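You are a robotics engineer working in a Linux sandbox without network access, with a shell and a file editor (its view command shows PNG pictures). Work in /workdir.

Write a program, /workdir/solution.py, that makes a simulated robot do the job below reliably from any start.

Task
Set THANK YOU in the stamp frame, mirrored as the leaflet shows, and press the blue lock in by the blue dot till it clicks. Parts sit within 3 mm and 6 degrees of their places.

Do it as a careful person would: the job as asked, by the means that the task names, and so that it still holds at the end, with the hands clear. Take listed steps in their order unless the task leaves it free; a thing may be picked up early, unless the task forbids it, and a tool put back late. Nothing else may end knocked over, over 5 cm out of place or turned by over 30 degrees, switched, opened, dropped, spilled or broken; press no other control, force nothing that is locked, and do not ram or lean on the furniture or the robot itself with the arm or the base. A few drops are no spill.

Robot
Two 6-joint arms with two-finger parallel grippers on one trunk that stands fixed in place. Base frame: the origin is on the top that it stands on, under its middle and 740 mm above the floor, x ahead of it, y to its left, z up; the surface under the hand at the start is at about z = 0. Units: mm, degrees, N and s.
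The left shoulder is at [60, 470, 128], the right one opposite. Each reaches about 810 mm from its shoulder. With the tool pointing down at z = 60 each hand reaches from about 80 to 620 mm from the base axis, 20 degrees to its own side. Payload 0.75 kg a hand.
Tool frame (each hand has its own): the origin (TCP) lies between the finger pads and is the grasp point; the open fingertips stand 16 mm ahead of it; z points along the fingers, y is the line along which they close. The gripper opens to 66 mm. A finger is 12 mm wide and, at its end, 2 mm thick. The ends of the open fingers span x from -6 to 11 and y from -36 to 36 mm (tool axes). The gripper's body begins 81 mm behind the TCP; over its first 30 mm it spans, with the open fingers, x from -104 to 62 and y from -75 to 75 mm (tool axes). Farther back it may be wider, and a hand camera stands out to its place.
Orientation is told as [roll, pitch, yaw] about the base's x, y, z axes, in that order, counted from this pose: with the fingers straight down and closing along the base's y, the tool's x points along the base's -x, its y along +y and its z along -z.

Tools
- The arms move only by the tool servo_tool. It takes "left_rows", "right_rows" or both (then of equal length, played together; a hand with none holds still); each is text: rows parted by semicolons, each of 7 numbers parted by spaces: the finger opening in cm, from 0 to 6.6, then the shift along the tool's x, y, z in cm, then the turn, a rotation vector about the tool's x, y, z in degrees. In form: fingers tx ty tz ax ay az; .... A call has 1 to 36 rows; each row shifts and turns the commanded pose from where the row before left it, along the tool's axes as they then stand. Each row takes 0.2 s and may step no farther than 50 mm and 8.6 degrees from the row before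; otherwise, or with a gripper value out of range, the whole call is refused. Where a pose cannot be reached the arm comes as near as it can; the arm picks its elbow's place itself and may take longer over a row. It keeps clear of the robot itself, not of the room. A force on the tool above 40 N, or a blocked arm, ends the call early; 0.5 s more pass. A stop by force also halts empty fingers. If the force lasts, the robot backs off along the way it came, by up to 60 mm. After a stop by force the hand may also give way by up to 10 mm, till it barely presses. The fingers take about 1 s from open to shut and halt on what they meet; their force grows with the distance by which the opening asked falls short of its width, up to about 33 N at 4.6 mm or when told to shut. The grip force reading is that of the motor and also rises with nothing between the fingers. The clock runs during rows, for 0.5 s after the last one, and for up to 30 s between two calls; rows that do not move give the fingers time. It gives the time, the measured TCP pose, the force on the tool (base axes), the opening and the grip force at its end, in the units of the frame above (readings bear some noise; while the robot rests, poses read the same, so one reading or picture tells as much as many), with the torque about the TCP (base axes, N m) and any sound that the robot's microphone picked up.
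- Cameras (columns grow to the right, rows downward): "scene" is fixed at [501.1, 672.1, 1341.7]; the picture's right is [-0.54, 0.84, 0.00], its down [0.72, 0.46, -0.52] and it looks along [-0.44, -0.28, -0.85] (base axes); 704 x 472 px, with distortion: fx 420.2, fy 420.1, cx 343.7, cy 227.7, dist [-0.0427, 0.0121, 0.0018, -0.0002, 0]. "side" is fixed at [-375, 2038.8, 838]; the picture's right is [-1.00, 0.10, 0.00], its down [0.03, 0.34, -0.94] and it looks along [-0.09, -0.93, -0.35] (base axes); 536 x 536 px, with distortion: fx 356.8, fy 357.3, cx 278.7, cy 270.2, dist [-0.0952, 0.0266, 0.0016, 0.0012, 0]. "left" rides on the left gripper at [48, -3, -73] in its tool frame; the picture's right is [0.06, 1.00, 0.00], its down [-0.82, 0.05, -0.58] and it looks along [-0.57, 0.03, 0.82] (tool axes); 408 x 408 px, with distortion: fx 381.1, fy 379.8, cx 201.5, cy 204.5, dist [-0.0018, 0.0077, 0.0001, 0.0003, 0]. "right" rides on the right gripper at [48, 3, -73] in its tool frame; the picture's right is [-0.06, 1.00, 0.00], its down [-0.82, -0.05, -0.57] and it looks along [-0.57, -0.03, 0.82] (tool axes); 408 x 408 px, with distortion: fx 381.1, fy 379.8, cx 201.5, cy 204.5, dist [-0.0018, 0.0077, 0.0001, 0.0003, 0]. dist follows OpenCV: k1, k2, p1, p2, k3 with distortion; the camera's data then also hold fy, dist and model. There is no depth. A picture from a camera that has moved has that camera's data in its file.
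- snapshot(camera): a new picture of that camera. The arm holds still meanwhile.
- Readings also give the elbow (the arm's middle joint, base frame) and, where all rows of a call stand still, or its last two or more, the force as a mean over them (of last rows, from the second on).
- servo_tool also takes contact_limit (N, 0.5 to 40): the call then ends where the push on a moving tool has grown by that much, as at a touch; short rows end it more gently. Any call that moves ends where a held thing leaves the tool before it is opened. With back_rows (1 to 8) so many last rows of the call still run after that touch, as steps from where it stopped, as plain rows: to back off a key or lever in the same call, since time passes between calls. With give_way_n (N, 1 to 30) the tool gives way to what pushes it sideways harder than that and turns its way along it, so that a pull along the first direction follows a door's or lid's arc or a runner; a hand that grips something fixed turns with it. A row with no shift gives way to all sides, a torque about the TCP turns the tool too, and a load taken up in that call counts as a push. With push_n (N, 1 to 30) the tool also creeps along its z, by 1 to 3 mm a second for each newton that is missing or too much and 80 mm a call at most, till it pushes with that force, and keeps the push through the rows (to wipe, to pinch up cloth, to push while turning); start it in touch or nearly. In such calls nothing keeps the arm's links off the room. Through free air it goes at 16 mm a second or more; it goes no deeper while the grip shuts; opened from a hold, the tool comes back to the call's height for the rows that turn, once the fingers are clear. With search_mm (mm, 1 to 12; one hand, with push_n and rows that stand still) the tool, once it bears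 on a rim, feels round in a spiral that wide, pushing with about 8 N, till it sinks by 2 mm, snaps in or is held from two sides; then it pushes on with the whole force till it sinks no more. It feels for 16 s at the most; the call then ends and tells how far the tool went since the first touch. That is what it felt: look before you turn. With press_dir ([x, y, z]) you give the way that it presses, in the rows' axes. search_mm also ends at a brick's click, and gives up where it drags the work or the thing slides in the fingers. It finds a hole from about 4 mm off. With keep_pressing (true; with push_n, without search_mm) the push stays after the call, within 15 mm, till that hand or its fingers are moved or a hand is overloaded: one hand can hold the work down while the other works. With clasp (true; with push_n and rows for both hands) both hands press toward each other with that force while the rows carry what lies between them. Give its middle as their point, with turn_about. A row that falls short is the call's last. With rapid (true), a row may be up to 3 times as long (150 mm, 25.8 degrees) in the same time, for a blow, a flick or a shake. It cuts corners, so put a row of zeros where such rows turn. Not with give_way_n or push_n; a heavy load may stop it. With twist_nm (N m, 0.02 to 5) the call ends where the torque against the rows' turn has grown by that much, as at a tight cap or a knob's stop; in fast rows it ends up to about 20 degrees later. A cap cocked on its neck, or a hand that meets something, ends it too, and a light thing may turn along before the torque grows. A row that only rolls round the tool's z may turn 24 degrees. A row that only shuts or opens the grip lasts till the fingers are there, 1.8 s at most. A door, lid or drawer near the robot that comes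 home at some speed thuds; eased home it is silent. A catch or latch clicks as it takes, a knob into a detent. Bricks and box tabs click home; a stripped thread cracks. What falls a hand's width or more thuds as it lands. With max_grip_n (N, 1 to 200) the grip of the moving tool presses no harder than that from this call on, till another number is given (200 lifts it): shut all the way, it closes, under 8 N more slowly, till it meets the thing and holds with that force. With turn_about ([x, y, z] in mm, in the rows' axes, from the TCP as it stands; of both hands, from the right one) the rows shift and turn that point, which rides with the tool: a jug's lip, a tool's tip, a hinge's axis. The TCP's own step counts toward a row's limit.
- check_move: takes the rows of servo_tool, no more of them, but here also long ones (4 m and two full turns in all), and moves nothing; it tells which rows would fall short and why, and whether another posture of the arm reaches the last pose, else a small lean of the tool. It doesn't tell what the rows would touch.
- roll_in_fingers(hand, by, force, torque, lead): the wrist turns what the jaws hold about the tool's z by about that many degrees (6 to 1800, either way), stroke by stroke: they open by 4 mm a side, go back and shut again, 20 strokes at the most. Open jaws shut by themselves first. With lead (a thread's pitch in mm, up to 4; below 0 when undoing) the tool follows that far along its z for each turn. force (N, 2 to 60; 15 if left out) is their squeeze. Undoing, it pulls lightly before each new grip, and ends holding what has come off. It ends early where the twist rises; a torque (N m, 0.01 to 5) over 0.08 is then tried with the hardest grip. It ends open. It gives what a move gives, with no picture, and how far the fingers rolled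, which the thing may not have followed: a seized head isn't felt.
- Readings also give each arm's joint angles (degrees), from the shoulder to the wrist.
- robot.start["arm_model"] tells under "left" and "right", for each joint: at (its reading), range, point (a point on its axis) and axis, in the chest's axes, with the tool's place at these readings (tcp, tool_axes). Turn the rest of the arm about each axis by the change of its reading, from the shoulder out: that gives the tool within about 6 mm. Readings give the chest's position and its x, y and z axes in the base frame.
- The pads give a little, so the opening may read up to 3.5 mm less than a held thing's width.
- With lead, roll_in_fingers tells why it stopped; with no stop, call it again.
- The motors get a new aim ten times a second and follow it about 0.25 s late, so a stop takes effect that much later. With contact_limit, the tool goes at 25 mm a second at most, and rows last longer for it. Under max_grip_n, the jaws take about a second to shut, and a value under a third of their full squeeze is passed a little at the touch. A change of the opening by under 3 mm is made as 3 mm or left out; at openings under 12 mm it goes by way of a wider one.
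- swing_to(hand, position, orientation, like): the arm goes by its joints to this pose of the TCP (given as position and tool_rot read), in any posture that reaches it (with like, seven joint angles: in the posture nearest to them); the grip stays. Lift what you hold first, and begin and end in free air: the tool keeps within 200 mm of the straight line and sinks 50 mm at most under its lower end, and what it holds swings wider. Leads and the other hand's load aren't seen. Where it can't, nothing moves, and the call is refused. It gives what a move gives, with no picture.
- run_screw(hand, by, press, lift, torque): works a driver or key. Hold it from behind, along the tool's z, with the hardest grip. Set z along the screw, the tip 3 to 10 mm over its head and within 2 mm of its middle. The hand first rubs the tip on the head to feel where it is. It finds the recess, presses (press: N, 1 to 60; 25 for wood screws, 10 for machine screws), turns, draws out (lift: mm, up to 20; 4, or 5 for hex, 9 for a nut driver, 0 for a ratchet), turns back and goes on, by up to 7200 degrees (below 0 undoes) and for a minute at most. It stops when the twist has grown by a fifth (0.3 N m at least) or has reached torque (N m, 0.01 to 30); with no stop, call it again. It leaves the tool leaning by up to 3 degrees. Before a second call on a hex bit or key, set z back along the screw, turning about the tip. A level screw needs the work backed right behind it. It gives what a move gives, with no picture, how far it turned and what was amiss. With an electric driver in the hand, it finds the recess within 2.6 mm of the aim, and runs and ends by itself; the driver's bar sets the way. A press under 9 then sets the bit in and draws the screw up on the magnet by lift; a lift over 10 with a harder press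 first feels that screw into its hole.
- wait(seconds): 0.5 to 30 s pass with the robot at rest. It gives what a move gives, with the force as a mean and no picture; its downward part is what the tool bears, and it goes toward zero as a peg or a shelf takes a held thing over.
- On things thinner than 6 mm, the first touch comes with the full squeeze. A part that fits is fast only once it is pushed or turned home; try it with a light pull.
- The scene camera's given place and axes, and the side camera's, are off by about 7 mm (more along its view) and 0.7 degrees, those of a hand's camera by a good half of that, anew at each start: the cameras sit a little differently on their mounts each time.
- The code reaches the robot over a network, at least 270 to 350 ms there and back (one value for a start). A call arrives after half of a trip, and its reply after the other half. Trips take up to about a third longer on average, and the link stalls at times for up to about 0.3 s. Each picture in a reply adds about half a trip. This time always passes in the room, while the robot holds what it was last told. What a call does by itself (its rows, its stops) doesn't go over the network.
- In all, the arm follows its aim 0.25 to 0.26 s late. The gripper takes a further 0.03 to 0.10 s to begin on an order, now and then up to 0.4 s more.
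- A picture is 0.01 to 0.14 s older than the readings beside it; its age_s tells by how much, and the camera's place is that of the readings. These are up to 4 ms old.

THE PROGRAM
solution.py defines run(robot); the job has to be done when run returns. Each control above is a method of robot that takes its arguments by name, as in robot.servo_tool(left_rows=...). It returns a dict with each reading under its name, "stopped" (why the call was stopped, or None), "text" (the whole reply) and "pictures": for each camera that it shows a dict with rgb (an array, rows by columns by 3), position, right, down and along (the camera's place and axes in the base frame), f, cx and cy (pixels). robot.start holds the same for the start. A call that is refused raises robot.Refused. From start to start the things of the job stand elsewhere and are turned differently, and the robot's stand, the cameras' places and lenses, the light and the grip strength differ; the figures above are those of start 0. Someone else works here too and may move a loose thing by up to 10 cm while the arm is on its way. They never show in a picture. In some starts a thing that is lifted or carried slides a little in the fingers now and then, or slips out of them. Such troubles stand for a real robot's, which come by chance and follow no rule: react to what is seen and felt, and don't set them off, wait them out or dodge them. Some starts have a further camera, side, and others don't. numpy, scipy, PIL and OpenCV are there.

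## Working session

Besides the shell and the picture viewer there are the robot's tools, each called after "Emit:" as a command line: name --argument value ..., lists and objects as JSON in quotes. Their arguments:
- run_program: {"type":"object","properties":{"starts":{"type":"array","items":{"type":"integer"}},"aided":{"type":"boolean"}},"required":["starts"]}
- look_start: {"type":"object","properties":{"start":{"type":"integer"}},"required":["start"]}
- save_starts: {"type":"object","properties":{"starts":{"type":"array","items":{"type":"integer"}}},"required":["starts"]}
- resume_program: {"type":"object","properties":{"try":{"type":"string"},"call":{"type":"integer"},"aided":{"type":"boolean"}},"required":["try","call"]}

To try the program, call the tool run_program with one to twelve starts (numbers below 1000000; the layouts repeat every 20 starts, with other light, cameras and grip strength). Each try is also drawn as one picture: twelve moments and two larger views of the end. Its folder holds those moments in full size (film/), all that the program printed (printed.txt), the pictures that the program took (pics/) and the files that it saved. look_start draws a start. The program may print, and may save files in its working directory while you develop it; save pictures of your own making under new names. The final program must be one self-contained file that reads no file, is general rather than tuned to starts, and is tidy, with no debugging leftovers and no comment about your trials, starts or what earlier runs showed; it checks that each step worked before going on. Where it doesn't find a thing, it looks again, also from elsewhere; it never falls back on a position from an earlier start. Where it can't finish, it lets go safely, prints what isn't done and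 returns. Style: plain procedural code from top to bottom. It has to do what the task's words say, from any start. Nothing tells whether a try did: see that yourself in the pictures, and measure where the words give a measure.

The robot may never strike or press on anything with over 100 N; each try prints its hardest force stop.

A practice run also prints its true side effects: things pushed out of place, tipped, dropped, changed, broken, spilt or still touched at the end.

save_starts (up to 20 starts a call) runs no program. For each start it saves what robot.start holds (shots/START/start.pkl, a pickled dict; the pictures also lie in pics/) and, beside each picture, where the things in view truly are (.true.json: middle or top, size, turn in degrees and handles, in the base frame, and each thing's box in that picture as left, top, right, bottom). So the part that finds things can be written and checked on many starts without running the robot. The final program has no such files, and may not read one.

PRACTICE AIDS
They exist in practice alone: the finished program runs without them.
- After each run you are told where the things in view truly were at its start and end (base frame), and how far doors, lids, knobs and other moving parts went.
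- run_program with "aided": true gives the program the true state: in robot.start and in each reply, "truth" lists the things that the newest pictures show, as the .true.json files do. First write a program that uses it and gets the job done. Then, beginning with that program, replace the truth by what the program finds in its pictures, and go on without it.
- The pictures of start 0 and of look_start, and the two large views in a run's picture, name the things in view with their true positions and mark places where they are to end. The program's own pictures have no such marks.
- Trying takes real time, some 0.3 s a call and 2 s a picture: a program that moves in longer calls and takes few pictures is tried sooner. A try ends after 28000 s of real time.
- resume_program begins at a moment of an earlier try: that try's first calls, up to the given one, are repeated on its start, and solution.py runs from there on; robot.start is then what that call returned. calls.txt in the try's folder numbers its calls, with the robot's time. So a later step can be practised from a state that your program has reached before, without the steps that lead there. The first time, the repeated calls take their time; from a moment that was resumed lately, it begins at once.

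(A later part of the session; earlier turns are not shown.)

```bash
cd /workdir; cat p3.py p4.py
```

```text
# ---------------------------------------------------------------- pictures

def make_view(arm, shot, opening):
    """A picture with its joint angles, its colour channels and blurred copies for edge finding."""
    camera = make_pose(np.array([shot['right'], shot['down'], shot['along']]).T, shot['position'])
    rgb = shot['rgb'].astype(np.float32)
    red, green, blue = np.moveaxis(rgb, -1, 0)
    opponent = np.dstack([rgb.mean(2), 1.2 * (red - blue), 3 * (green - (red + blue) / 2)])
    logs = np.log(cv2.GaussianBlur(rgb, (0, 0), 1.0) + 6)
    tints = np.dstack([logs.mean(2), logs[..., 0] - logs[..., 2],
                       logs[..., 1] - (logs[..., 0] + logs[..., 2]) / 2])
    view = SimpleNamespace(arm=arm, opening=opening, shape=rgb.shape[:2], tints=tints,
                           glare=ramp(cv2.GaussianBlur(red, (0, 0), 1.0), 212, 232),
                           joints=inverse(arm.hand, camera @ invert(nominal_mount(arm.hand))),
                           focal=np.array([shot['f'], shot.get('fy', shot['f'])]),
                           centre=np.array([shot['cx'], shot['cy']]),
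                           sharp=cv2.GaussianBlur(opponent, (0, 0), 0.9),
                           soft=cv2.GaussianBlur(opponent, (0, 0), 1.8))
    aim_view(view)
    return view


def aim_view(view):
    """Places the view's camera by the arm's calibration and masks the fingers."""
    view.tool = true_pose(view.arm, view.joints)
    view.camera = view.tool @ camera_mount(view.arm)
    fingers = [carry(view.tool, finger_corners(view.opening, side)) for side in (-1, 1)]
    view.free = ~cover(view, fingers, 4)


def read_colours(view):
    """Maps of the materials, from the tints as they differ from the board's grey."""
    light, warmth, green = np.moveaxis(view.tints - view.arm.grey, -1, 0)
    plain = view.free & (warmth < 0.15) & (warmth > -0.5)
    view.light = light - np.median(light[plain if plain.sum() > 2000 else view.free])
    warmest = np.clip(cv2.dilate(warmth * view.free, np.ones((15, 15), np.uint8)), 0.22, 0.65)
    view.warm = ramp(warmth / np.minimum(warmest, 0.45), 0.3, 0.65) * ramp(green - 0.28 * warmest, 0.03, 0)
    view.yellow = (warmth > 0.25) & (green > 0.3 * warmth) & (view.light > -0.8)
    view.wood = view.warm * ramp(green, 0.01, 0.05)
    view.pink = view.warm * ramp(view.light, -0.55, -0.3) * ramp(warmth, 0.65, 0.52)
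    view.blue = ramp(warmth, -0.5, -0.8)
    view.white = ramp(np.abs(warmth), 0.3, 0.18)
    view.grey = ramp(warmth, -0.24, -0.12) * ramp(warmth, 0.35, 0.2)


def seen_from(view, pose):
    """The same view in the axes of a pose."""
    return SimpleNamespace(**{**vars(view), 'camera': invert(pose) @ view.camera})


def project(view, points):
    local = (points - view.camera[:3, 3]) @ view.camera[:3, :3]
    return local[..., :2] / np.maximum(local[..., 2:], 1) * view.focal + view.centre


def backproject(view, pixels, height):
    rays = np.concatenate([(pixels - view.centre) / view.focal, np.ones_like(pixels[..., :1])], -1)
    rays = rays @ view.camera[:3, :3].T
    return view.camera[:3, 3] + rays * (height - view.camera[2, 3]) / np.minimum(rays[..., 2:], -0.05)


def disc(radius):
    return cv2.getStructuringElement(cv2.MORPH_ELLIPSE, (2 * round(radius) + 1,) * 2)


def cover(view, solids, margin):
    """The pixels that convex solids, given by their corners, cover."""
    mask = np.zeros(view.shape, np.uint8)
    for corners in solids:
        ahead = (corners - view.camera[:3, 3]) @ view.camera[:3, 2] > 5
        if ahead.sum() > 2:
            pixels = np.round(project(view, corners[ahead]).clip(-5000, 5000)).astype(np.int32)
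            cv2.fillConvexPoly(mask, cv2.convexHull(pixels), 1)
    return cv2.dilate(mask, disc(margin)) > 0


def depth_map(view, boxes):
    """How far the view reaches in each pixel before it meets a box or a finger."""
    depth = np.where(view.free, 5000, 0).astype(np.float32)
    for pose, size in boxes:
        rows, columns = np.nonzero(cover(view, [carry(pose, CORNERS * size)], 0))
        eye = invert(pose) @ view.camera
        rays = np.column_stack([(np.column_stack([columns, rows]) - view.centre) / view.focal, np.ones(len(rows))])
        rays = rays @ eye[:3, :3].T + 1e-9
        entry = ((-np.sign(rays) * size / 2 - eye[:3, 3]) / rays).max(1)
        depth[rows, columns] = np.minimum(depth[rows, columns], entry)
    return cv2.erode(depth, np.ones((3, 3), np.uint8))


def in_sight(view, depth, points):
    reach = sample(depth, project(view, points), cv2.BORDER_CONSTANT, cv2.INTER_NEAREST)
    distance = (points - view.camera[:3, 3]) @ view.camera[:3, 2]
    return (distance > 10) & (distance < reach + 5)


def sample(image, pixels, border=cv2.BORDER_REPLICATE, method=cv2.INTER_LINEAR):
    rows = pixels.reshape(len(pixels), -1, 2).astype(np.float32)
    values = cv2.remap(image.astype(np.float32, copy=False), rows, None, method, borderMode=border)
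    return values.reshape(pixels.shape[:-1] + image.shape[2:])


def inside(mask, pixels):
    return sample(mask, pixels, cv2.BORDER_CONSTANT) > 0.5


# ---------------------------------------------------------------- edge models

def edge_line(start, end, spacing, faces, outward, contrast=0):
    """Samples along an edge. Each holds its point, its stretch of the edge, the normals of the two faces that
    meet there, the way out of the material, 1 where the material is the darker side, and its relief."""
    start, end = np.asarray(start, float), np.asarray(end, float)
    count = max(1, round(length(end - start) / spacing))
    step = (end - start) / count
    return [[start + (k + 0.5) * step, step, *faces, outward, [contrast, 0, 0]] for k in range(count)]


def box_edges(size, spacing, bevel=0.0):
    edges = []
    for axis, first, second in itertools.product(range(3), (-1, 1), (-1, 1)):
        along, one, other = np.roll(np.eye(3), -axis, 0) * [[1], [first], [second]]
        middle, half = (one + other) * (size / 2 - bevel), along * (size / 2 - 1)
        edges += edge_line(middle - half, middle + half, spacing, (one, other), one + other)
    return edges


def loop_edges(points, height, spacing):
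    """The edges of a flat marking whose outline runs anticlockwise."""
    points = np.column_stack([points, np.full(len(points), height)])
    return [edge for start, end in zip(points, np.roll(points, -1, 0))
            for edge in edge_line(start, end, spacing, (Z, Z), np.cross(end - start, Z))]


def frame_edges():
    angles = np.linspace(0, 2 * np.pi, 10, endpoint=False)
    dot = np.column_stack([DOT_X + 3.7 * np.cos(angles), 3.7 * np.sin(angles)])
    mouth = np.array([[1, 1], [-1, 1], [-1, -1], [1, -1]]) * [102.1, 15.6]
    top = FRAME_SIZE[2] / 2
    return np.array(box_edges(FRAME_SIZE, 5) + loop_edges(dot, top, 5) + loop_edges(mouth, top, 7))


@functools.cache
def ink_picture(letter):
    """A letter's face at 8 pixels a mm, with y growing along the rows."""
    picture = np.zeros((257, 257), np.uint8)
    for stroke in STROKES[letter]:
        points = np.array(stroke) * [LETTER_WIDTHS[letter] / 2 - 4.1, 9.55] * 8 + 128
        cv2.polylines(picture, [np.round(points).astype(np.int32)], False, 1, 25)
    return picture


@functools.cache
def part_edges(name, spacing):
    edges = box_edges(SIZES[name], spacing, BEVEL)
    if name in STROKES:
        for contour in cv2.findContours(ink_picture(name), cv2.RETR_LIST, cv2.CHAIN_APPROX_NONE)[0]:
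            outline = np.column_stack([(contour[::-1, 0] - 128) / 8, np.full(len(contour), INK_HEIGHT)])
            along = unit(np.roll(outline, -4, 0) - np.roll(outline, 4, 0)) * spacing / 2
            edges += [[point, step, Z, Z, np.cross(step, Z), [1, INK_RELIEF, 0]]
                      for point, step in list(zip(outline, along))[::4 * spacing]]
    return np.array(edges)


def finger_corners(opening, side):
    """The corners of a finger's cross-sections in the tool's axes, from the tip back."""
    corners = [[x, y + opening / 2, z] for z, xs, ys in FINGER_SECTIONS for y in ys for x in xs]
    return np.array(corners) * [1, side, 1]


def finger_edges(opening):
    edges = []
    for side in (-1, 1):
        corners = finger_corners(opening, side)
        for start, end, part, outward in [(0, 1, 1, -side * Y), (0, 4, 0.6, -side * Y), (3, 7, 0.4, X)]:
            end = corners[start] + part * (corners[end] - corners[start])
            edges += edge_line(corners[start], end, 1.2, (-Z, -Z), outward, 1)
    return np.array(edges)


# ---------------------------------------------------------------- edge fitting

def match_edges(view, edges, poses, stretch, reach, depth, material):
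    """Looks across each edge sample of each pose for the picture's edge, about reach pixels away.
    Gives its offset, how sure it is, the sample's weight and how the offset follows the pose."""
    point, along, one, other, outward, contrast = np.moveaxis(edges, 1, 0)
    axes = np.swapaxes(poses[:, :3, :3], 1, 2)
    local = point * np.column_stack([stretch, np.ones((len(poses), 2))])[:, None]
    ray = (axes @ (view.camera[:3, 3] - poses[:, :3, 3])[..., None])[:, None, :, 0] - local
    local = local - Z * (contrast[:, 1] * ((ray * outward).sum(-1) > 0))[..., None]
    distance = length(ray)
    facing = np.stack([(ray * one).sum(-1), (ray * other).sum(-1)]) / distance
    outline = facing.min(0) < 0
    plane = np.cross(ray, along)
    plane = plane * np.sign((plane * outward).sum(-1))[..., None] @ axes
    arm = local @ axes
    points = arm + poses[:, None, :3, 3]
    pixels = project(view, points)
    across = plane @ view.camera[:3, :2]
    scale = view.focal.mean() / np.maximum((points - view.camera[:3, 3]) @ view.camera[:3, 2], 1)
    gradient = unit(plane) * (scale * length(plane) / (length(across) + 1e-9))[..., None]
    slope = np.concatenate([gradient, np.cross(arm, gradient),
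                            ((gradient * axes[:, None, 0]).sum(-1) * point[:, 0])[..., None]], -1)
    weight = scale * length(plane) / distance * in_sight(view, depth, points)
    weight *= np.where(outline, facing.max(0) > 0, 0.6 * ramp(facing.min(0), 0.1, 0.3))

    pitch = max(0.8, reach / 3)
    offsets = np.arange(-8, 9) * pitch if reach > 1.3 else np.arange(-5, 6) * pitch
    line = pixels[:, :, None] + unit(across)[:, :, None] * offsets[:, None]
    colours = sample(view.soft if pitch > 1.5 else view.sharp, line)
    change = colours[:, :, 2:] - colours[:, :, :-2]
    strength = length(change) / (colours[..., 0].mean(-1, keepdims=True) + 25) / np.sqrt(pitch)
    before, peak, after = strength[..., :-2], strength[..., 1:-1], strength[..., 2:]
    sure = peak ** 2 / (peak ** 2 + 0.08 ** 2) * (peak >= before) * (peak > after)
    sure *= (contrast[:, :1] == 0) | (change[:, :, 1:-1, 0] > 0)
    if material is not None:
        within = sample(material, line)
        sure *= np.where(outline[..., None], within[..., :-4] * ramp(within[..., 4:], 1.15, 0.75), 1)
    offset = offsets[2:-2] + pitch * np.clip((after - before) / (4 * peak - 2 * before - 2 * after + 1e-9), -0.5, 0.5)
    best = (sure * np.exp(-0.5 * (offset / reach) ** 2)).argmax(-1)[..., None]
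    return np.take_along_axis(offset, best, -1)[..., 0], np.take_along_axis(sure, best, -1)[..., 0], weight, slope


def fit_edges(view, edges, starts, spread, reaches, depth, material=None, stretch=None):
    """Pulls each starting pose onto the picture's edges, within a spread of shift, turn and stretch.
    The score tells how much of the edges in view was found, and seen how many pixels that is."""
    poses = starts
    stretch = first_stretch = np.ones(len(starts)) if stretch is None else stretch
    prior = 1 / np.maximum(spread, 1e-5) ** 2 * np.ones((len(starts), 7))
    for reach in reaches:
        offset, sure, weight, slope = match_edges(view, edges, poses, stretch, reach, depth, material)
        moved = np.column_stack([difference(poses, starts), stretch - first_stretch])
        step = np.zeros_like(moved)
        for width in (2 * reach, 0.7 * reach):
            miss = offset - (slope @ step[..., None])[..., 0]
            trust = 0.2 * weight * sure / (1 + (miss / width) ** 2) ** 2 / reach ** 2
            weighted = np.swapaxes(slope * trust[..., None], 1, 2)
            information = weighted @ slope
            step = np.linalg.solve(information + prior[:, None] * np.eye(7),
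                                   weighted @ offset[..., None] - (prior * moved)[..., None])[..., 0]
        poses, stretch = nudge(poses, step), stretch + step[:, 6]
    miss = offset - (slope @ step[..., None])[..., 0]
    seen = weight.sum(1)
    score = (weight * sure * np.exp(-0.5 * (miss / reaches[-1]) ** 2)).sum(1) / (seen + 10)
    return SimpleNamespace(poses=poses, stretch=stretch, score=score, seen=seen, information=information)


# ---------------------------------------------------------------- viewpoints

def viewpoint(world, arms, target, distance, direction=Z, roll=None, leeway=20 * DEG):
    """The arm and tool pose that best see a point from a distance and from about a direction."""
    angles = grid([0, 12, 24, 36, 48, 60], np.arange(0, 360, 30))[11:] * DEG
    tilts = turn(Z, angles[:, 1]) @ turn(Y, angles[:, 0]) @ turn(Z, -angles[:, 1])
    off = np.arccos(np.clip(tilts[:, :3, 2] @ unit(np.asarray(direction, float)), -1, 1))
    tilts, off = tilts[off < 2.5 * leeway], off[off < 2.5 * leeway]
    spins = turn(Z, np.arange(0, 360, 20) * DEG)
    cameras = (shift(target) @ tilts[:, None] @ spins @ shift(Z * distance) @ turn(X, np.pi)).reshape(-1, 4, 4)
    points = np.vstack([finger_points(WIDE_OPEN), body_points()])
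    options = []
    for arm in arms:
        tools = cameras @ invert(camera_mount(arm))
        joints = joints_for(arm, tools)
        cost = strain(joints) + np.repeat((off / leeway) ** 2, len(spins))
        cost += 0.3 * np.abs(joints - arm.joints).max(1) if roll is None else 3 * np.abs(joints[:, 5] - roll)
        cost += 1.0 * (np.abs(arm.joints - PARKED).max() < 8 * DEG)
        order = np.argsort(cost)[:min(150, np.isfinite(cost).sum())]
        order = order[clearance(tools[order], points, obstacles(world) + [slab(PARTS_TOP)]) > 14]
        options += [(cost[k], arm, tools[k]) for k in order[:1]]
    return min(options, key=lambda option: option[0])[1:] if options else None


def look_at(world, arms, target, distance, **wishes):
    """Takes a picture of a point, from farther off if need be. None if no camera can get there."""
    for farther in (1, 1.2, 1.45):
        found = viewpoint(world, arms, target, distance * farther, **wishes)
        if found:
            found[0].opening = WIDE_OPEN
            travel(world, *found)
            return look(world, found[0])
    return None


# ---------------------------------------------------------------- calibration

def landmark_poses(values):
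    """The frame and the board, from their x, y and heading."""
    heights = BOARD_TOP + FRAME_SIZE[2] / 2, BOARD_TOP / 2
    return [shift([x, y, z]) @ turn(Z, heading) for (x, y, heading), z in zip(values[32:].reshape(2, 3), heights)]


def predict_sightings(world, values, sightings):
    """Where landmarks would have been measured, were the calibration's values the true ones."""
    places, predicted = landmark_poses(values), np.zeros((len(sightings), 4, 4))
    for index, arm in enumerate(world.arms):
        mine = [k for k, sighting in enumerate(sightings) if sighting.hand == arm.hand]
        if mine:
            trial = SimpleNamespace(hand=arm.hand, calibration=values[16 * index:16 * index + 16])
            tools = true_pose(trial, np.array([sightings[k].joints for k in mine]))
            landmarks = np.array([[*places, tool][sightings[k].landmark] for k, tool in zip(mine, tools)])
            cameras = np.array([sightings[k].camera for k in mine])
            predicted[mine] = cameras @ invert(tools @ camera_mount(trial)) @ landmarks
    return predicted


def solve_calibration(world):
    """Fits both arms' joint errors and camera mounts, and the places of frame and board, to all sightings."""
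    arm_spread = np.r_[np.array([1.3, 1.3, 1.3, 3, 3, 3, 1, 0.8, 0.7, 0.5]) * DEG, 3, 3, 4.5, [0.3 * DEG] * 3]
    measured = np.array([sighting.pose for sighting in world.sightings])
    roots = np.array([sighting.root for sighting in world.sightings])

    def misses(values):
        errors = (roots @ difference(predict_sightings(world, values, world.sightings), measured)[..., None])[..., 0]
        errors /= (1 + (errors ** 2).sum(1, keepdims=True) / 16) ** 0.25
        frame, board = landmark_poses(values)
        seat = difference(invert(board) @ frame, shift(-75 * Y) @ turn(Z, world.frame_turn))[[0, 1, 5]] / [5, 5, 2 * DEG]
        return np.r_[errors.ravel(), values[:32] / np.tile(arm_spread, 2), seat]

    scale = np.r_[arm_spread, arm_spread, [10, 10, 2 * DEG] * 2]
    solution = least_squares(misses, world.values, x_scale=scale, max_nfev=15, ftol=1e-4)
    world.values = solution.x
    world.covariance = np.linalg.inv(solution.jac.T @ solution.jac + np.diag(0.01 / scale ** 2))
    world.frame, world.board = landmark_poses(world.values)
    for index, arm in enumerate(world.arms):
        arm.calibration = world.values[16 * index:16 * index + 16]


def add_sighting(world, view, landmark, fit, best):
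    """Keeps a measured pose of the frame (0), the board (1) or the fingers (2), with its certainty."""
    information = fit.information[best][:6, :6]
    play_in_arm = np.diag(np.r_[[0.5] * 3, [0.1 * DEG] * 3] ** 2) * (0.2 if landmark == 2 else 1)
    values, vectors = np.linalg.eigh(np.linalg.solve(np.eye(6) + information @ play_in_arm, information))
    world.sightings.append(SimpleNamespace(hand=view.arm.hand, joints=view.joints, camera=view.camera, landmark=landmark,
                                           pose=fit.poses[best], root=np.sqrt(np.maximum(values, 0))[:, None] * vectors.T))


def sight_fingers(world, view):
    starts = view.tool @ shift(grid([-5, 0, 5], [-5, 0, 5], [-8, -3, 3, 8]))
    spread = np.r_[6, 6, 6, [0.4 * DEG] * 3, 0]
    fit = fit_edges(view, finger_edges(view.opening), starts, spread, [10, 7, 5, 3, 2, 1, 1], np.full(view.shape, 5000.0))
    if fit.score.max() > 0.75:
        add_sighting(world, view, 2, fit, fit.score.argmax())


def sight_landmark(world, view, landmark):
    """Finds the frame or the board about where the calibration so far expects it, and improves that."""
    sighting = SimpleNamespace(hand=view.arm.hand, joints=view.joints, camera=view.camera, landmark=landmark)
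    draws = world.random.multivariate_normal(world.values, 2 * world.covariance, 80, method='cholesky')
    starts = np.vstack([predict_sightings(world, values, [sighting]) for values in [world.values, *draws]])
    spread = np.r_[difference(starts, starts[0]).std(0) + np.r_[[2] * 3, [0.5 * DEG] * 3], 0]
    edges, material = (frame_edges(), view.warm) if landmark == 0 else (np.array(box_edges(BOARD_SIZE, 12)), view.grey)
    fit = fit_edges(view, edges, starts, spread, [10, 7, 5, 3, 2, 1.3, 1, 1], depth_map(view, []), material)
    best = (fit.score * np.sqrt(fit.seen)).argmax()
    if fit.score[best] < (0.4, 0.3)[landmark] or fit.seen[best] < 150:
        return False
    add_sighting(world, view, landmark, fit, best)
    solve_calibration(world)
    aim_view(view)
    return True


def learn_grey(world, view):
    board = cover(view, [carry(world.board, CORNERS * BOARD_SIZE * [0.95, 0.9, 1])], 0) & view.free & (view.warm < 0.5)
    if board.sum() > 20000:
        view.arm.greys.append(np.median(view.tints[board], 0))
        view.arm.grey = np.median(view.arm.greys, 0)
        read_colours(view)


def detect_frame(view):
    """The fit of a long brown box with a blue dot at one end, and the best pose's index, or None."""
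    brown = (view.warm > 0.5) & (view.light < -0.15) & (view.wood < 0.5) & view.free
    spots = grid(*[np.arange(6, side, 12) for side in view.shape[::-1]])
    spots = backproject(view, spots[inside(brown, spots)], FRAME_TOP) - Z * FRAME_SIZE[2] / 2
    if not len(spots):
        return None
    poses = (shift(spots)[:, None] @ turn(Z, np.arange(0, 180, 6) * DEG)).reshape(-1, 4, 4)[:30000]
    within = sample(brown, project(view, carry(poses, grid(np.linspace(-105, 105, 11), [-16, 16], [13])))).mean(1)
    around = sample(brown, project(view, carry(poses, np.vstack([grid(np.linspace(-100, 100, 5), [-45, 45], [0]),
                                                                 grid([-132, 132], [-15, 15], [0])])))).mean(1)
    starts = poses[np.argsort(around - within)[:60]]
    starts = np.vstack([starts, starts @ turn(Z, np.pi)])
    spread = np.r_[20, 20, 15, 4 * DEG, 4 * DEG, 10 * DEG, 0]
    fit = fit_edges(view, frame_edges(), starts, spread, [10, 7, 5, 3, 2, 1.3, 1, 1], depth_map(view, []), view.warm)
    dots = sample(view.blue, project(view, carry(fit.poses, np.array([[DOT_X, 0, FRAME_SIZE[2] / 2]]))))[:, 0]
    merit = fit.score * (dots > 0.2) * (fit.seen > 350)
    return (fit, merit.argmax()) if merit.max() > 0.4 else None


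def find_frame(world):
    """Searches the table from high up for the frame, and starts the calibration from it."""
    for x, y in grid([300, 400, 200], [0, 120, -120, 240, -240]):
        view = look_at(world, world.arms[:1] if y >= 0 else world.arms[1:], [x, y, 0], 340)
        if view is None:
            continue
        view.arm.grey = np.median(view.tints[view.free], 0)
        read_colours(view)
        found = detect_frame(view)
        if found:
            frame = found[0].poses[found[1]]
            heading = np.arctan2(frame[1, 0], frame[0, 0])
            world.frame_turn = 0 if frame[0, 1] > 0 else np.pi
            board = frame @ turn(Z, world.frame_turn) @ shift(75 * Y)
            world.values = np.r_[np.zeros(32), frame[:2, 3], heading, board[:2, 3], heading + world.frame_turn]
            world.sightings = []
            add_sighting(world, view, 0, *found)
            solve_calibration(world)
            return True
    return False


def calibrate(world):
    """Each camera looks at the frame with the wrist turned many ways. False if it was mostly not seen."""
    for arm in world.arms:
        seen, side = 0, SIDE[arm.hand]
        for roll, along, lean in [(0, 0, (0, 0)), (-70, 40, (-1, 0)), (-140, 0, (0, 1)), (-30, 60, (1, 1)),
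                                  (40, -20, (-1, 1)), (90, 60, (0, -1)), (150, 10, (-1, 1))]:
            target = world.frame[:3, 3] + Y * along * side
            direction = [0.55 * lean[0], 0.55 * lean[1] * side, 1]
            view = look_at(world, [arm], target, 220 if seen > 1 else 290, direction=direction, roll=roll * side * DEG)
            if view is None:
                continue
            learn_grey(world, view)
            sight_fingers(world, view)
            if sight_landmark(world, view, 0):
                seen += 1
                if seen > 1:
                    sight_landmark(world, view, 1)
        if seen < 4:
            return False
    return True
```

```bash
cd /workdir; cat p5.py
```

```text
# ---------------------------------------------------------------- finding the parts

def family(name):
    return 'unread' if name in STROKES else name


def pixels_per_mm(view, point):
    return view.focal.mean() / max((point - view.camera[:3, 3]) @ view.camera[:3, 2], 20)


def table_scale(view):
    return pixels_per_mm(view, backproject(view, view.centre, 20))


def material_maps(world, view):
    """For each family of parts, how much each pixel looks like it. Glare beside a letter block may be part of it."""
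    frame = cover(view, [carry(world.frame, CORNERS * FRAME_SIZE)], 3)
    letters = np.where(frame, np.maximum(view.wood, view.pink), view.warm)
    letters = cv2.morphologyEx((letters * view.free).astype(np.float32), cv2.MORPH_CLOSE, disc(1))
    beside = cv2.dilate(cv2.erode(letters, disc(1)), disc(6 * table_scale(view)))
    letters = np.maximum(letters, 0.8 * view.glare * beside * view.free)
    return dict(unread=letters, lock=view.blue, spacer=None)


def ground_height(world, point):
    for pose, size, top in [(world.frame, CHANNEL_SIZE, CHANNEL_FLOOR), (world.frame, FRAME_SIZE, FRAME_TOP),
                            (world.board, BOARD_SIZE, BOARD_TOP)]:
        if (np.abs(carry(invert(pose), point[None])[0, :2]) < size[:2] / 2).all():
            return top
    return 0.0


def half_height(poses, sizes):
    return (np.abs(poses[..., 2, :3]) * sizes).sum(-1) / 2


def squared_up(pose):
    """The pose turned the least that makes one of its faces level."""
    axis = np.abs(pose[2, :3]).argmax()
    up = pose[:3, axis] * np.sign(pose[2, axis])
    return nudge(pose, np.r_[0, 0, 0, unit(np.cross(up, Z)) * np.arccos(min(up[2], 1))])


def lean(pose):
    return np.arccos(min(np.abs(pose[2, :3]).max(), 1))


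def along_ray(view, poses, heights):
    """The poses moved along their lines of sight to given heights."""
    eye, offsets = view.camera[:3, 3], poses[..., :3, 3] - view.camera[:3, 3]
    return make_pose(poses[..., :3, :3], eye + offsets * ((heights - eye[2]) / offsets[..., 2])[..., None])


def uncovered(view, depth, points):
    """Whether the points within a part are in the picture, with nothing before the part."""
    return in_sight(view, depth, points + 8 * unit(view.camera[:3, 3] - points))


def whiteness(view, poses, size):
    """How much the uppermost face of each box is white, and brighter than what lies beyond its four sides."""
    order = (np.abs(poses[:, 2, :3]).argmax(1)[:, None] + [1, 2, 0]) % 3
    axes = np.take_along_axis(np.swapaxes(poses[:, :3, :3], 1, 2), order[..., None], 1)
    axes = axes * np.where(axes[:, 2:, 2:] < 0, -1, 1)
    rim = np.array([[[a, b, 1] if k else [b, a, 1] for b in (-0.6, 0, 0.6)] for k in (0, 1) for a in (-1, 1)]).reshape(-1, 3)
    inner, outer = [project(view, (rim * size[order][:, None] / 2 + np.trunc(rim) * [out, out, 0]) @ axes + poses[:, None, :3, 3])
                    for out in (-2, 2.5)]
    light = sample(view.light, inner)
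    sides = np.sort(ramp((light - sample(view.light, outer)).reshape(-1, 4, 3).mean(2), 0, 0.15), 1)
    return sides[:, 1] * (0.6 + 0.4 * sides[:, 0]) * (sample(view.white, inner) * ramp(light, -0.15, 0.1)).mean(1)


def fit_part(view, name, starts, widths, resting, depth, material, reaches, spacing=4):
    """Fits a part from several starts, and gives the results from the best down."""
    scale = pixels_per_mm(view, starts[0, :3, 3])
    tip = np.where(resting, 0.7, 25) * DEG
    spread = np.column_stack(np.broadcast_arrays(8, 8, np.where(resting, 1.5, 3), tip, tip, 25 * DEG, 0.2 * (name == 'unread')))
    reaches = [max(reach * scale, 1) for reach in reaches]
    fit = fit_edges(view, part_edges(name, spacing), starts, spread, reaches, depth, material, widths / SIZES[name][0])
    sizes = SIZES[name] * np.column_stack([fit.stretch, np.ones((len(starts), 2))])
    points = carry(fit.poses, INNARDS * sizes[:, None])
    shown = uncovered(view, depth, points)
    if name == 'spacer':
        filled = whiteness(view, fit.poses, SIZES[name])
    else:
        filled = (sample(material, project(view, points)) * shown).sum(1) / (shown.sum(1) + 0.1)
    merits = fit.score * filled * (fit.seen / scale) ** 0.4 * np.where(resting, 1, 0.88) * (np.abs(sizes[:, 0] - 22) < 11)
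    return [SimpleNamespace(name=name, pose=fit.poses[k], size=sizes[k], resting=resting[k], merit=merits[k],
                            score=fit.score[k] * filled[k], shown=shown[k].mean(), match=0, doubts=0)
            for k in np.argsort(-merits)]


def refit(view, guesses, depth, material, reaches=(2, 1.2, 0.7, 0.5, 0.4)):
    starts, widths, resting = map(np.array, zip(*[(guess.pose, guess.size[0], guess.resting) for guess in guesses]))
    return fit_part(view, guesses[0].name, starts, widths, resting, depth, material, reaches)


@functools.cache
def postures():
    """Ways for a box to lie, on a face or tipped about a level edge, and whether each is on a face."""
    faces = [turn(Z, 0), turn(X, np.pi / 2), turn(Y, np.pi / 2)]
    tipped = [face @ turn(axis, angle * DEG) for face, axis in zip(faces + faces[:1], (X, Y, Z, Y))
              for angle in (-60, -30, 30, 60)]
    tipped = tipped[:4] + tipped[-4:] + [faces[1] @ turn(Z, angle * DEG) for angle in (-60, -30, 30, 60)]
    poses = turn(Z, np.arange(0, 180, 15) * DEG) @ np.array(faces + tipped)[:, None]
    return poses.reshape(-1, 4, 4), np.arange(poses.shape[0] * 12) < 36


def find_box(world, view, name, pixel, depth, material):
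    """The boxes that fit best around a pixel, in whatever way they lie."""
    poses, resting = postures()
    spot = backproject(view, pixel, 20)
    grounds = {ground_height(world, spot + offset) for offset in grid([-14, 0, 14], [-14, 0, 14], [0])}
    starts = []
    for ground, width in itertools.product(sorted(grounds), (18, 24) if name == 'unread' else SIZES[name][:1]):
        heights = ground + half_height(poses, np.r_[width, SIZES[name][1:]])
        chosen = resting | (ground == min(grounds) and width != 18)
        starts.append((along_ray(view, shift(spot) @ poses, heights)[chosen], np.full(chosen.sum(), width), resting[chosen]))
    rough = fit_part(view, name, *map(np.concatenate, zip(*starts)), depth, material, (5, 4, 2.5, 1.5, 1), spacing=9)
    best = [guess for guess in rough if guess.resting][:14] + [guess for guess in rough if not guess.resting][:12]
    fits = refit(view, [settled(world, view, guess) for guess in best], depth, material)
    return sorted(fits, key=lambda fit: -fit.merit * (1 if fit.resting or len(grounds) > 1 else 0.85))


def settled(world, view, guess):
    """The guess put down on the ground, and on a face if it nearly is."""
    resting = guess.resting or lean(guess.pose) < 6 * DEG
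    pose = squared_up(guess.pose) if resting else guess.pose
    corners = carry(pose, CORNERS * guess.size)
    if resting:
        height = ground_height(world, pose[:3, 3]) + half_height(pose, guess.size)
    else:
        height = pose[2, 3] + max(ground_height(world, corner) - corner[2] for corner in corners[np.argsort(corners[:, 2])[:2]])
    return SimpleNamespace(**{**vars(guess), 'pose': along_ray(view, pose, height), 'resting': resting})


@functools.cache
def letter_patterns():
    """Points on a face, in parts of its size, and each letter's ink there."""
    points = grid(*[np.linspace(-0.44, 0.44, 20)] * 2)
    inks = np.array([sample(cv2.GaussianBlur(ink_picture(letter) * 1.0, (0, 0), 7), (points * SIZES[letter][:2] * 8 + 128)[None])[0]
                     for letter in STROKES])
    return points, unit(inks - inks.mean(1, keepdims=True))


def face_matches(view, surface, size, depth, least_facing=0.25):
    """How well a face of a box matches each letter. None if it isn't in view."""
    points, inks = letter_patterns()
    spots = carry(surface, np.column_stack([points * size[:2], np.full(len(points), 0.8)]))
    if unit(view.camera[:3, 3] - surface[:3, 3]) @ surface[:3, 2] < least_facing or in_sight(view, depth, spots[None]).mean() < 0.85:
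        return None
    dark = -sample(view.light, project(view, spots)[None])[0]
    return dict(zip(STROKES, inks @ unit(dark - dark.mean()) * (dark.std() > 0.12)))


def read_letter(view, box, depth):
    """The likeliest letters on the box's faces, each with the pose that it would give the part."""
    faces = [turn(Z, 0), turn(X, np.pi)] + [turn(axis, side * np.pi / 2) for axis in (X, Y) for side in (-1, 1)]
    readings = []
    for face, quarter in itertools.product(faces, range(4)):
        facing = face @ turn(Z, quarter * np.pi / 2)
        size = np.abs(box.size @ facing[:3, :3])
        surface = box.pose @ facing @ shift(Z * size[2] / 2)
        readings += [(match, letter, surface) for letter, match in (face_matches(view, surface, size, depth) or {}).items()]
    readings = sorted(readings, key=lambda reading: -reading[0])[:4]
    return [SimpleNamespace(name=letter, size=SIZES[letter], pose=surface @ shift(-Z * SIZES[letter][2] / 2),
                            resting=box.resting, match=match) for match, letter, surface in readings if match > 0.35]


def letter_match(view, part, depth):
    return max([guess.match for guess in read_letter(view, part, depth)
                if guess.name == part.name and guess.pose[:3, 1] @ part.pose[:3, 1] > 0.9], default=0)


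def identify(world, view, boxes, depth, material):
    """The letter that one of the boxes shows, fitted by its strokes, or None."""
    guesses = sorted([guess for box in boxes for guess in read_letter(view, box, depth)], key=lambda guess: -guess.match)
    best = None
    for name in list(dict.fromkeys(guess.name for guess in guesses))[:3]:
        fit = refit(view, [settled(world, view, guess) for guess in guesses if guess.name == name][:3], depth, material)[0]
        fit.match = letter_match(view, fit, depth)
        if fit.match > 0.7 and (best is None or fit.match * fit.score > best.match * best.score):
            best = fit
    return best


def find_part(world, view, name, pixel, depth, material):
    boxes = find_box(world, view, name, pixel, depth, material)
    return name == 'unread' and identify(world, view, boxes[:6], depth, material) or boxes[0]


def follow(world, view, thing, depth, material):
    """What the picture shows where a thing was: the thing again, another, or None."""
    near = [SimpleNamespace(**{**vars(thing), 'pose': shift(offset) @ thing.pose, 'resting': resting})
            for offset in np.vstack([0 * X, 3 * X, -3 * X, 3 * Y, -3 * Y]) for resting in {thing.resting, True}]
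    same = refit(view, [settled(world, view, guess) for guess in near], depth, material, (3, 2, 1.2, 0.7, 0.5, 0.4))[0]
    same.match = letter_match(view, same, depth) if thing.name in STROKES else 0
    if same.match > 0.8 and same.score > 0.5:
        return same
    found = find_part(world, view, family(thing.name), project(view, thing.pose[:3, 3]), depth, material)
    return max(filter(convincing, [same, found]), default=None,
               key=lambda part: part.merit * (1.2 if part is same else 1) * (1.6 if part.match > 0.7 else 1))


def follow_into_line(world, view, thing, depth, material):
    """Counts a part as set once a picture shows it at its place, and gives back one that is still loose.
    It shows few edges there, so it gets three looks."""
    near = [SimpleNamespace(**{**vars(thing), 'pose': squared_up(thing.pose) @ shift(X * along), 'resting': True})
            for along in (0, -3, 3)]
    same = refit(view, near, depth, material)[0]
    if not (letter_match(view, same, depth) > 0.72 - 0.1 * thing.doubts if thing.name in STROKES else same.score > 0.4):
        thing.doubts += 1
        return thing if thing.doubts < 3 else None
    if is_next(world, same) and in_line(world, same) and same.name != 'lock':
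        world.count += 1
        return None
    return same


def check_line(world, view, depth):
    """The fingers work beside the last parts of the line. If three pictures running show something else in a
    letter's place, it and those behind it count as loose again."""
    for name in [name for name in LINE[:world.count][-2:] if name in STROKES]:
        face = world.frame @ slot(name) @ shift(Z * SIZES[name][2] / 2)
        matches = face_matches(view, face, SIZES[name], depth, 0.6)
        if matches is not None:
            world.doubts[name] = 0 if matches[name] > 0.35 else world.doubts.get(name, 0) + 1
        if world.doubts.get(name) == 3:
            world.things += [SimpleNamespace(name=loose, pose=world.frame @ slot(loose), size=SIZES[loose], resting=True,
                                             score=0.5, shown=0.5, match=0, doubts=0)
                             for loose in LINE[LINE.index(name):world.count]]
            world.count, world.doubts = LINE.index(name), {}
            return


def convincing(part):
    return part.score > (0.2 if part.match > 0.78 else 0.38) and part.shown > 0.5


def sight_leaflet(world, view, depth):
    """Fits the line on which the leaflet stands."""
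    edges = np.array(edge_line(-200 * X, 200 * X, 8, (-Y, -Y), -Z))
    offsets = np.arange(-24, 25, 6)
    starts = shift(offsets[:, None] * world.board[:3, 1]) @ world.leaflet
    paper = view.white * ramp(view.light, -0.2, 0.1)
    fit = fit_edges(view, edges, starts, np.r_[8, 0, 0, 0, 0, 1 * DEG, 0], [6, 4, 2, 1.3, 1.3], depth, paper)
    best = (fit.score - 0.004 * np.abs(offsets)).argmax()
    if fit.score[best] > 0.45 and fit.seen[best] > 120:
        world.leaflet = fit.poses[best]


def find_shift(view, edges, steps, spread, depth, material):
    """Fits edges that are given in the view's own axes, from some steps away, and favours the nearer fits.
    Gives the pose, its score and the pixels seen."""
    fit = fit_edges(view, edges, nudge(np.eye(4), steps), spread, [7, 5, 3, 2, 1.5, 1.5], depth, material)
    scores = fit.score * np.minimum(fit.seen / (0.7 * fit.seen.max() + 1), 1) - 0.15 * ramp(length(fit.poses[:, :3, 3]), 1, 9)
    best = scores.argmax()
    return fit.poses[best], scores[best], fit.seen[best]


def line_edges(world):
    """The edges of the frame and of the letters set in it, in the frame's axes."""
    edges = [frame_edges()]
    for name in set(LINE[:world.count]) & set(STROKES):
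        ink = part_edges(name, 3)[part_edges(name, 3)[:, 5, 0] == 1]
        ink[:, 0] += slot(name)[:3, 3]
        edges.append(ink)
    return np.vstack(edges)


def follow_frame(world, view, depth):
    """Follows the frame, for the board may slide: across the channel by its long edges, and along it by its ends,
    its dot and the letters in it. False if it isn't seen."""
    dark = np.maximum(view.warm, view.grey) * ramp(view.light, 0, -0.3)
    edges = line_edges(world)
    lengthwise = np.abs(unit(edges[:, 1])[:, 0])
    long_edges, cross_edges = edges[(lengthwise > 0.99) & (edges[:, 5, 0] == 0)], edges[lengthwise < 0.8]
    spread = np.r_[0, 2.5, 1, 0.15 * DEG, 0.15 * DEG, 1 * DEG, 0]
    for places, headings in [([-3, 0, 3], [0]), (range(-24, 25, 6), [-4, 0, 4])]:
        steps = grid([0], places, [0], [0], [0], np.array(headings) * DEG)
        across, score, seen = find_shift(seen_from(view, world.frame), long_edges, steps, spread, depth, dark)
        if score > 0.27 and seen > 180:
            break
    else:
        return False
    pose, steps = world.frame @ across, grid(range(-21, 22, 3), *[[0]] * 5)
    along, score, seen = find_shift(seen_from(view, pose), cross_edges, steps, np.r_[2.5, [0] * 6], depth, dark)
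    if score > 0.3 and seen > 40:
        pose = pose @ along
    world.frame = shift(pose[:3, 3]) @ turn(Z, np.arctan2(pose[1, 0], pose[0, 0]))
    seated = world.frame @ turn(Z, world.frame_turn) @ shift([0, 75, BOARD_TOP / 2 - pose[2, 3]])
    if length((seated - world.board)[:3, 3]) > 10:
        world.board = seated
    return True


def measure_grip(world, view):
    """Fits the held part between the fingers, in the tool's axes: where it was, unless it has plainly slid."""
    arm, part = view.arm, view.arm.held
    material = material_maps(world, view)[family(part.name)]
    depth = depth_map(view, [(world.frame, FRAME_SIZE)] + part_boxes(world))
    local = seen_from(view, view.tool)
    edges, stretch = part_edges(part.name, 2), part.size[0] / SIZES[part.name][0]
    first, to_beat = arm.grip, 0.2
    for places, tilts, slack in [([0], [0], 1), ([-3, 0, 3], [-6, 0, 6], 2.5), (range(-9, 13, 3), range(-48, 49, 8), 2.5)]:
        starts = nudge(first, grid(places, [0], places, [0], np.array(tilts) * DEG, [0]))
        spread = np.r_[slack, 0.5, slack, 0.5 * DEG, 2.5 * slack * DEG, 0.5 * DEG, 0]
        fit = fit_edges(local, edges, starts, spread, [9, 6, 4, 3, 2, 2], depth, material, np.full(len(starts), stretch))
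        scores = fit.score * np.minimum(fit.seen / (0.7 * np.median(fit.seen) + 1), 1)
        if scores.max() > to_beat:
            arm.grip, to_beat = fit.poses[scores.argmax()], scores.max() + 0.08
        if to_beat > 0.62 and slack > 1:
            break
    return to_beat - 0.08


def seed_maps(world, view, materials):
    """Where each family of parts may be: its colour, off the leaflet, and for the spacer off the towel's stripes."""
    scale = table_scale(view)
    small, large = [np.ones((2 * round(size * scale) + 1,) * 2, np.uint8) for size in (2, 20)]
    sheet = carry(world.leaflet, grid(np.linspace(-0.5, 0.5, 9), [0], np.linspace(0, 1, 9)) * LEAFLET_SIZE)
    allowed = view.free & ~cover(view, [sheet], 2)
    towel = cv2.morphologyEx(cv2.morphologyEx(view.yellow.astype(np.uint8), cv2.MORPH_OPEN, small), cv2.MORPH_CLOSE, large)
    light = np.where(allowed, view.light, -3).astype(np.float32)
    pale = view.white * ramp(light - cv2.morphologyEx(light, cv2.MORPH_OPEN, large), 0.08, 0.22) * (light > 0.03) * (towel == 0)
    return dict(unread=materials['unread'] * allowed, lock=materials['lock'] * allowed, spacer=pale)


def keep(world, part):
    """Lists a loose part in place of those that it overlaps. A letter is known in one place only."""
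    def overlaps(pose, size):
        return min(box_distance(pose[:3, 3], part.pose, part.size), box_distance(part.pose[:3, 3], pose, size)) < 2

    if any(overlaps(*box) for box in line_boxes(world)):
        return
    world.things = [thing for thing in world.things if not overlaps(thing.pose, thing.size)]
    if part.name in STROKES:
        for twin in [part] if part.name in LINE[:world.count] else [thing for thing in world.things if thing.name == part.name]:
            twin.name = 'unread'
    world.things.append(part)


def observe(world, view):
    """Brings the frame's place and the list of loose things up to date with a picture."""
    load = [] if view.arm.held is None else [(view.tool @ view.arm.grip, view.arm.held.size)]
    view.shows_frame = follow_frame(world, view, depth_map(view, part_boxes(world) + load))
    if view.shows_frame:
        check_line(world, view, depth_map(view, part_boxes(world) + load))
    materials = material_maps(world, view)
    backdrop = depth_map(view, [(world.frame, FRAME_SIZE), (world.board, BOARD_SIZE)] + load)

    def depth_without(skip):
        return np.minimum(backdrop, depth_map(view, part_boxes(world, skip)))

    for thing in sorted(world.things, key=lambda thing: length(thing.pose[:3, 3] - view.camera[:3, 3])):
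        points = carry(thing.pose, INNARDS * thing.size)[None]
        if uncovered(view, backdrop, points).mean() > 0.7 and any(thing is other for other in world.things):
            depth = depth_without(thing)
            if uncovered(view, depth, points).mean() > min(thing.shown, 0.85):
                world.things = [other for other in world.things if other is not thing]
                follower = follow_into_line if in_line(world, thing) else follow
                part = follower(world, view, thing, depth, materials[family(thing.name)])
                if part is not None:
                    keep(world, part)
    sight_leaflet(world, view, depth_without(None))
    scale = table_scale(view)
    for name, seeds in seed_maps(world, view, materials).items():
        for _ in range(8):
            seeds = seeds * ~cover(view, [carry(pose, CORNERS * size) for pose, size in part_boxes(world) + load], 2 * scale)
            fill = cv2.GaussianBlur(seeds.astype(np.float32), (0, 0), 6 * scale, borderType=cv2.BORDER_CONSTANT)
            _, most, _, pixel = cv2.minMaxLoc(fill)
            if most < (0.35 if name == 'spacer' else 0.55):
                break
            part = find_part(world, view, name, np.array(pixel, float), depth_without(None), materials[name])
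            if convincing(part):
                keep(world, part)
            seeds = cv2.circle(seeds.astype(np.float32), pixel, round(13 * scale), 0, -1)
```

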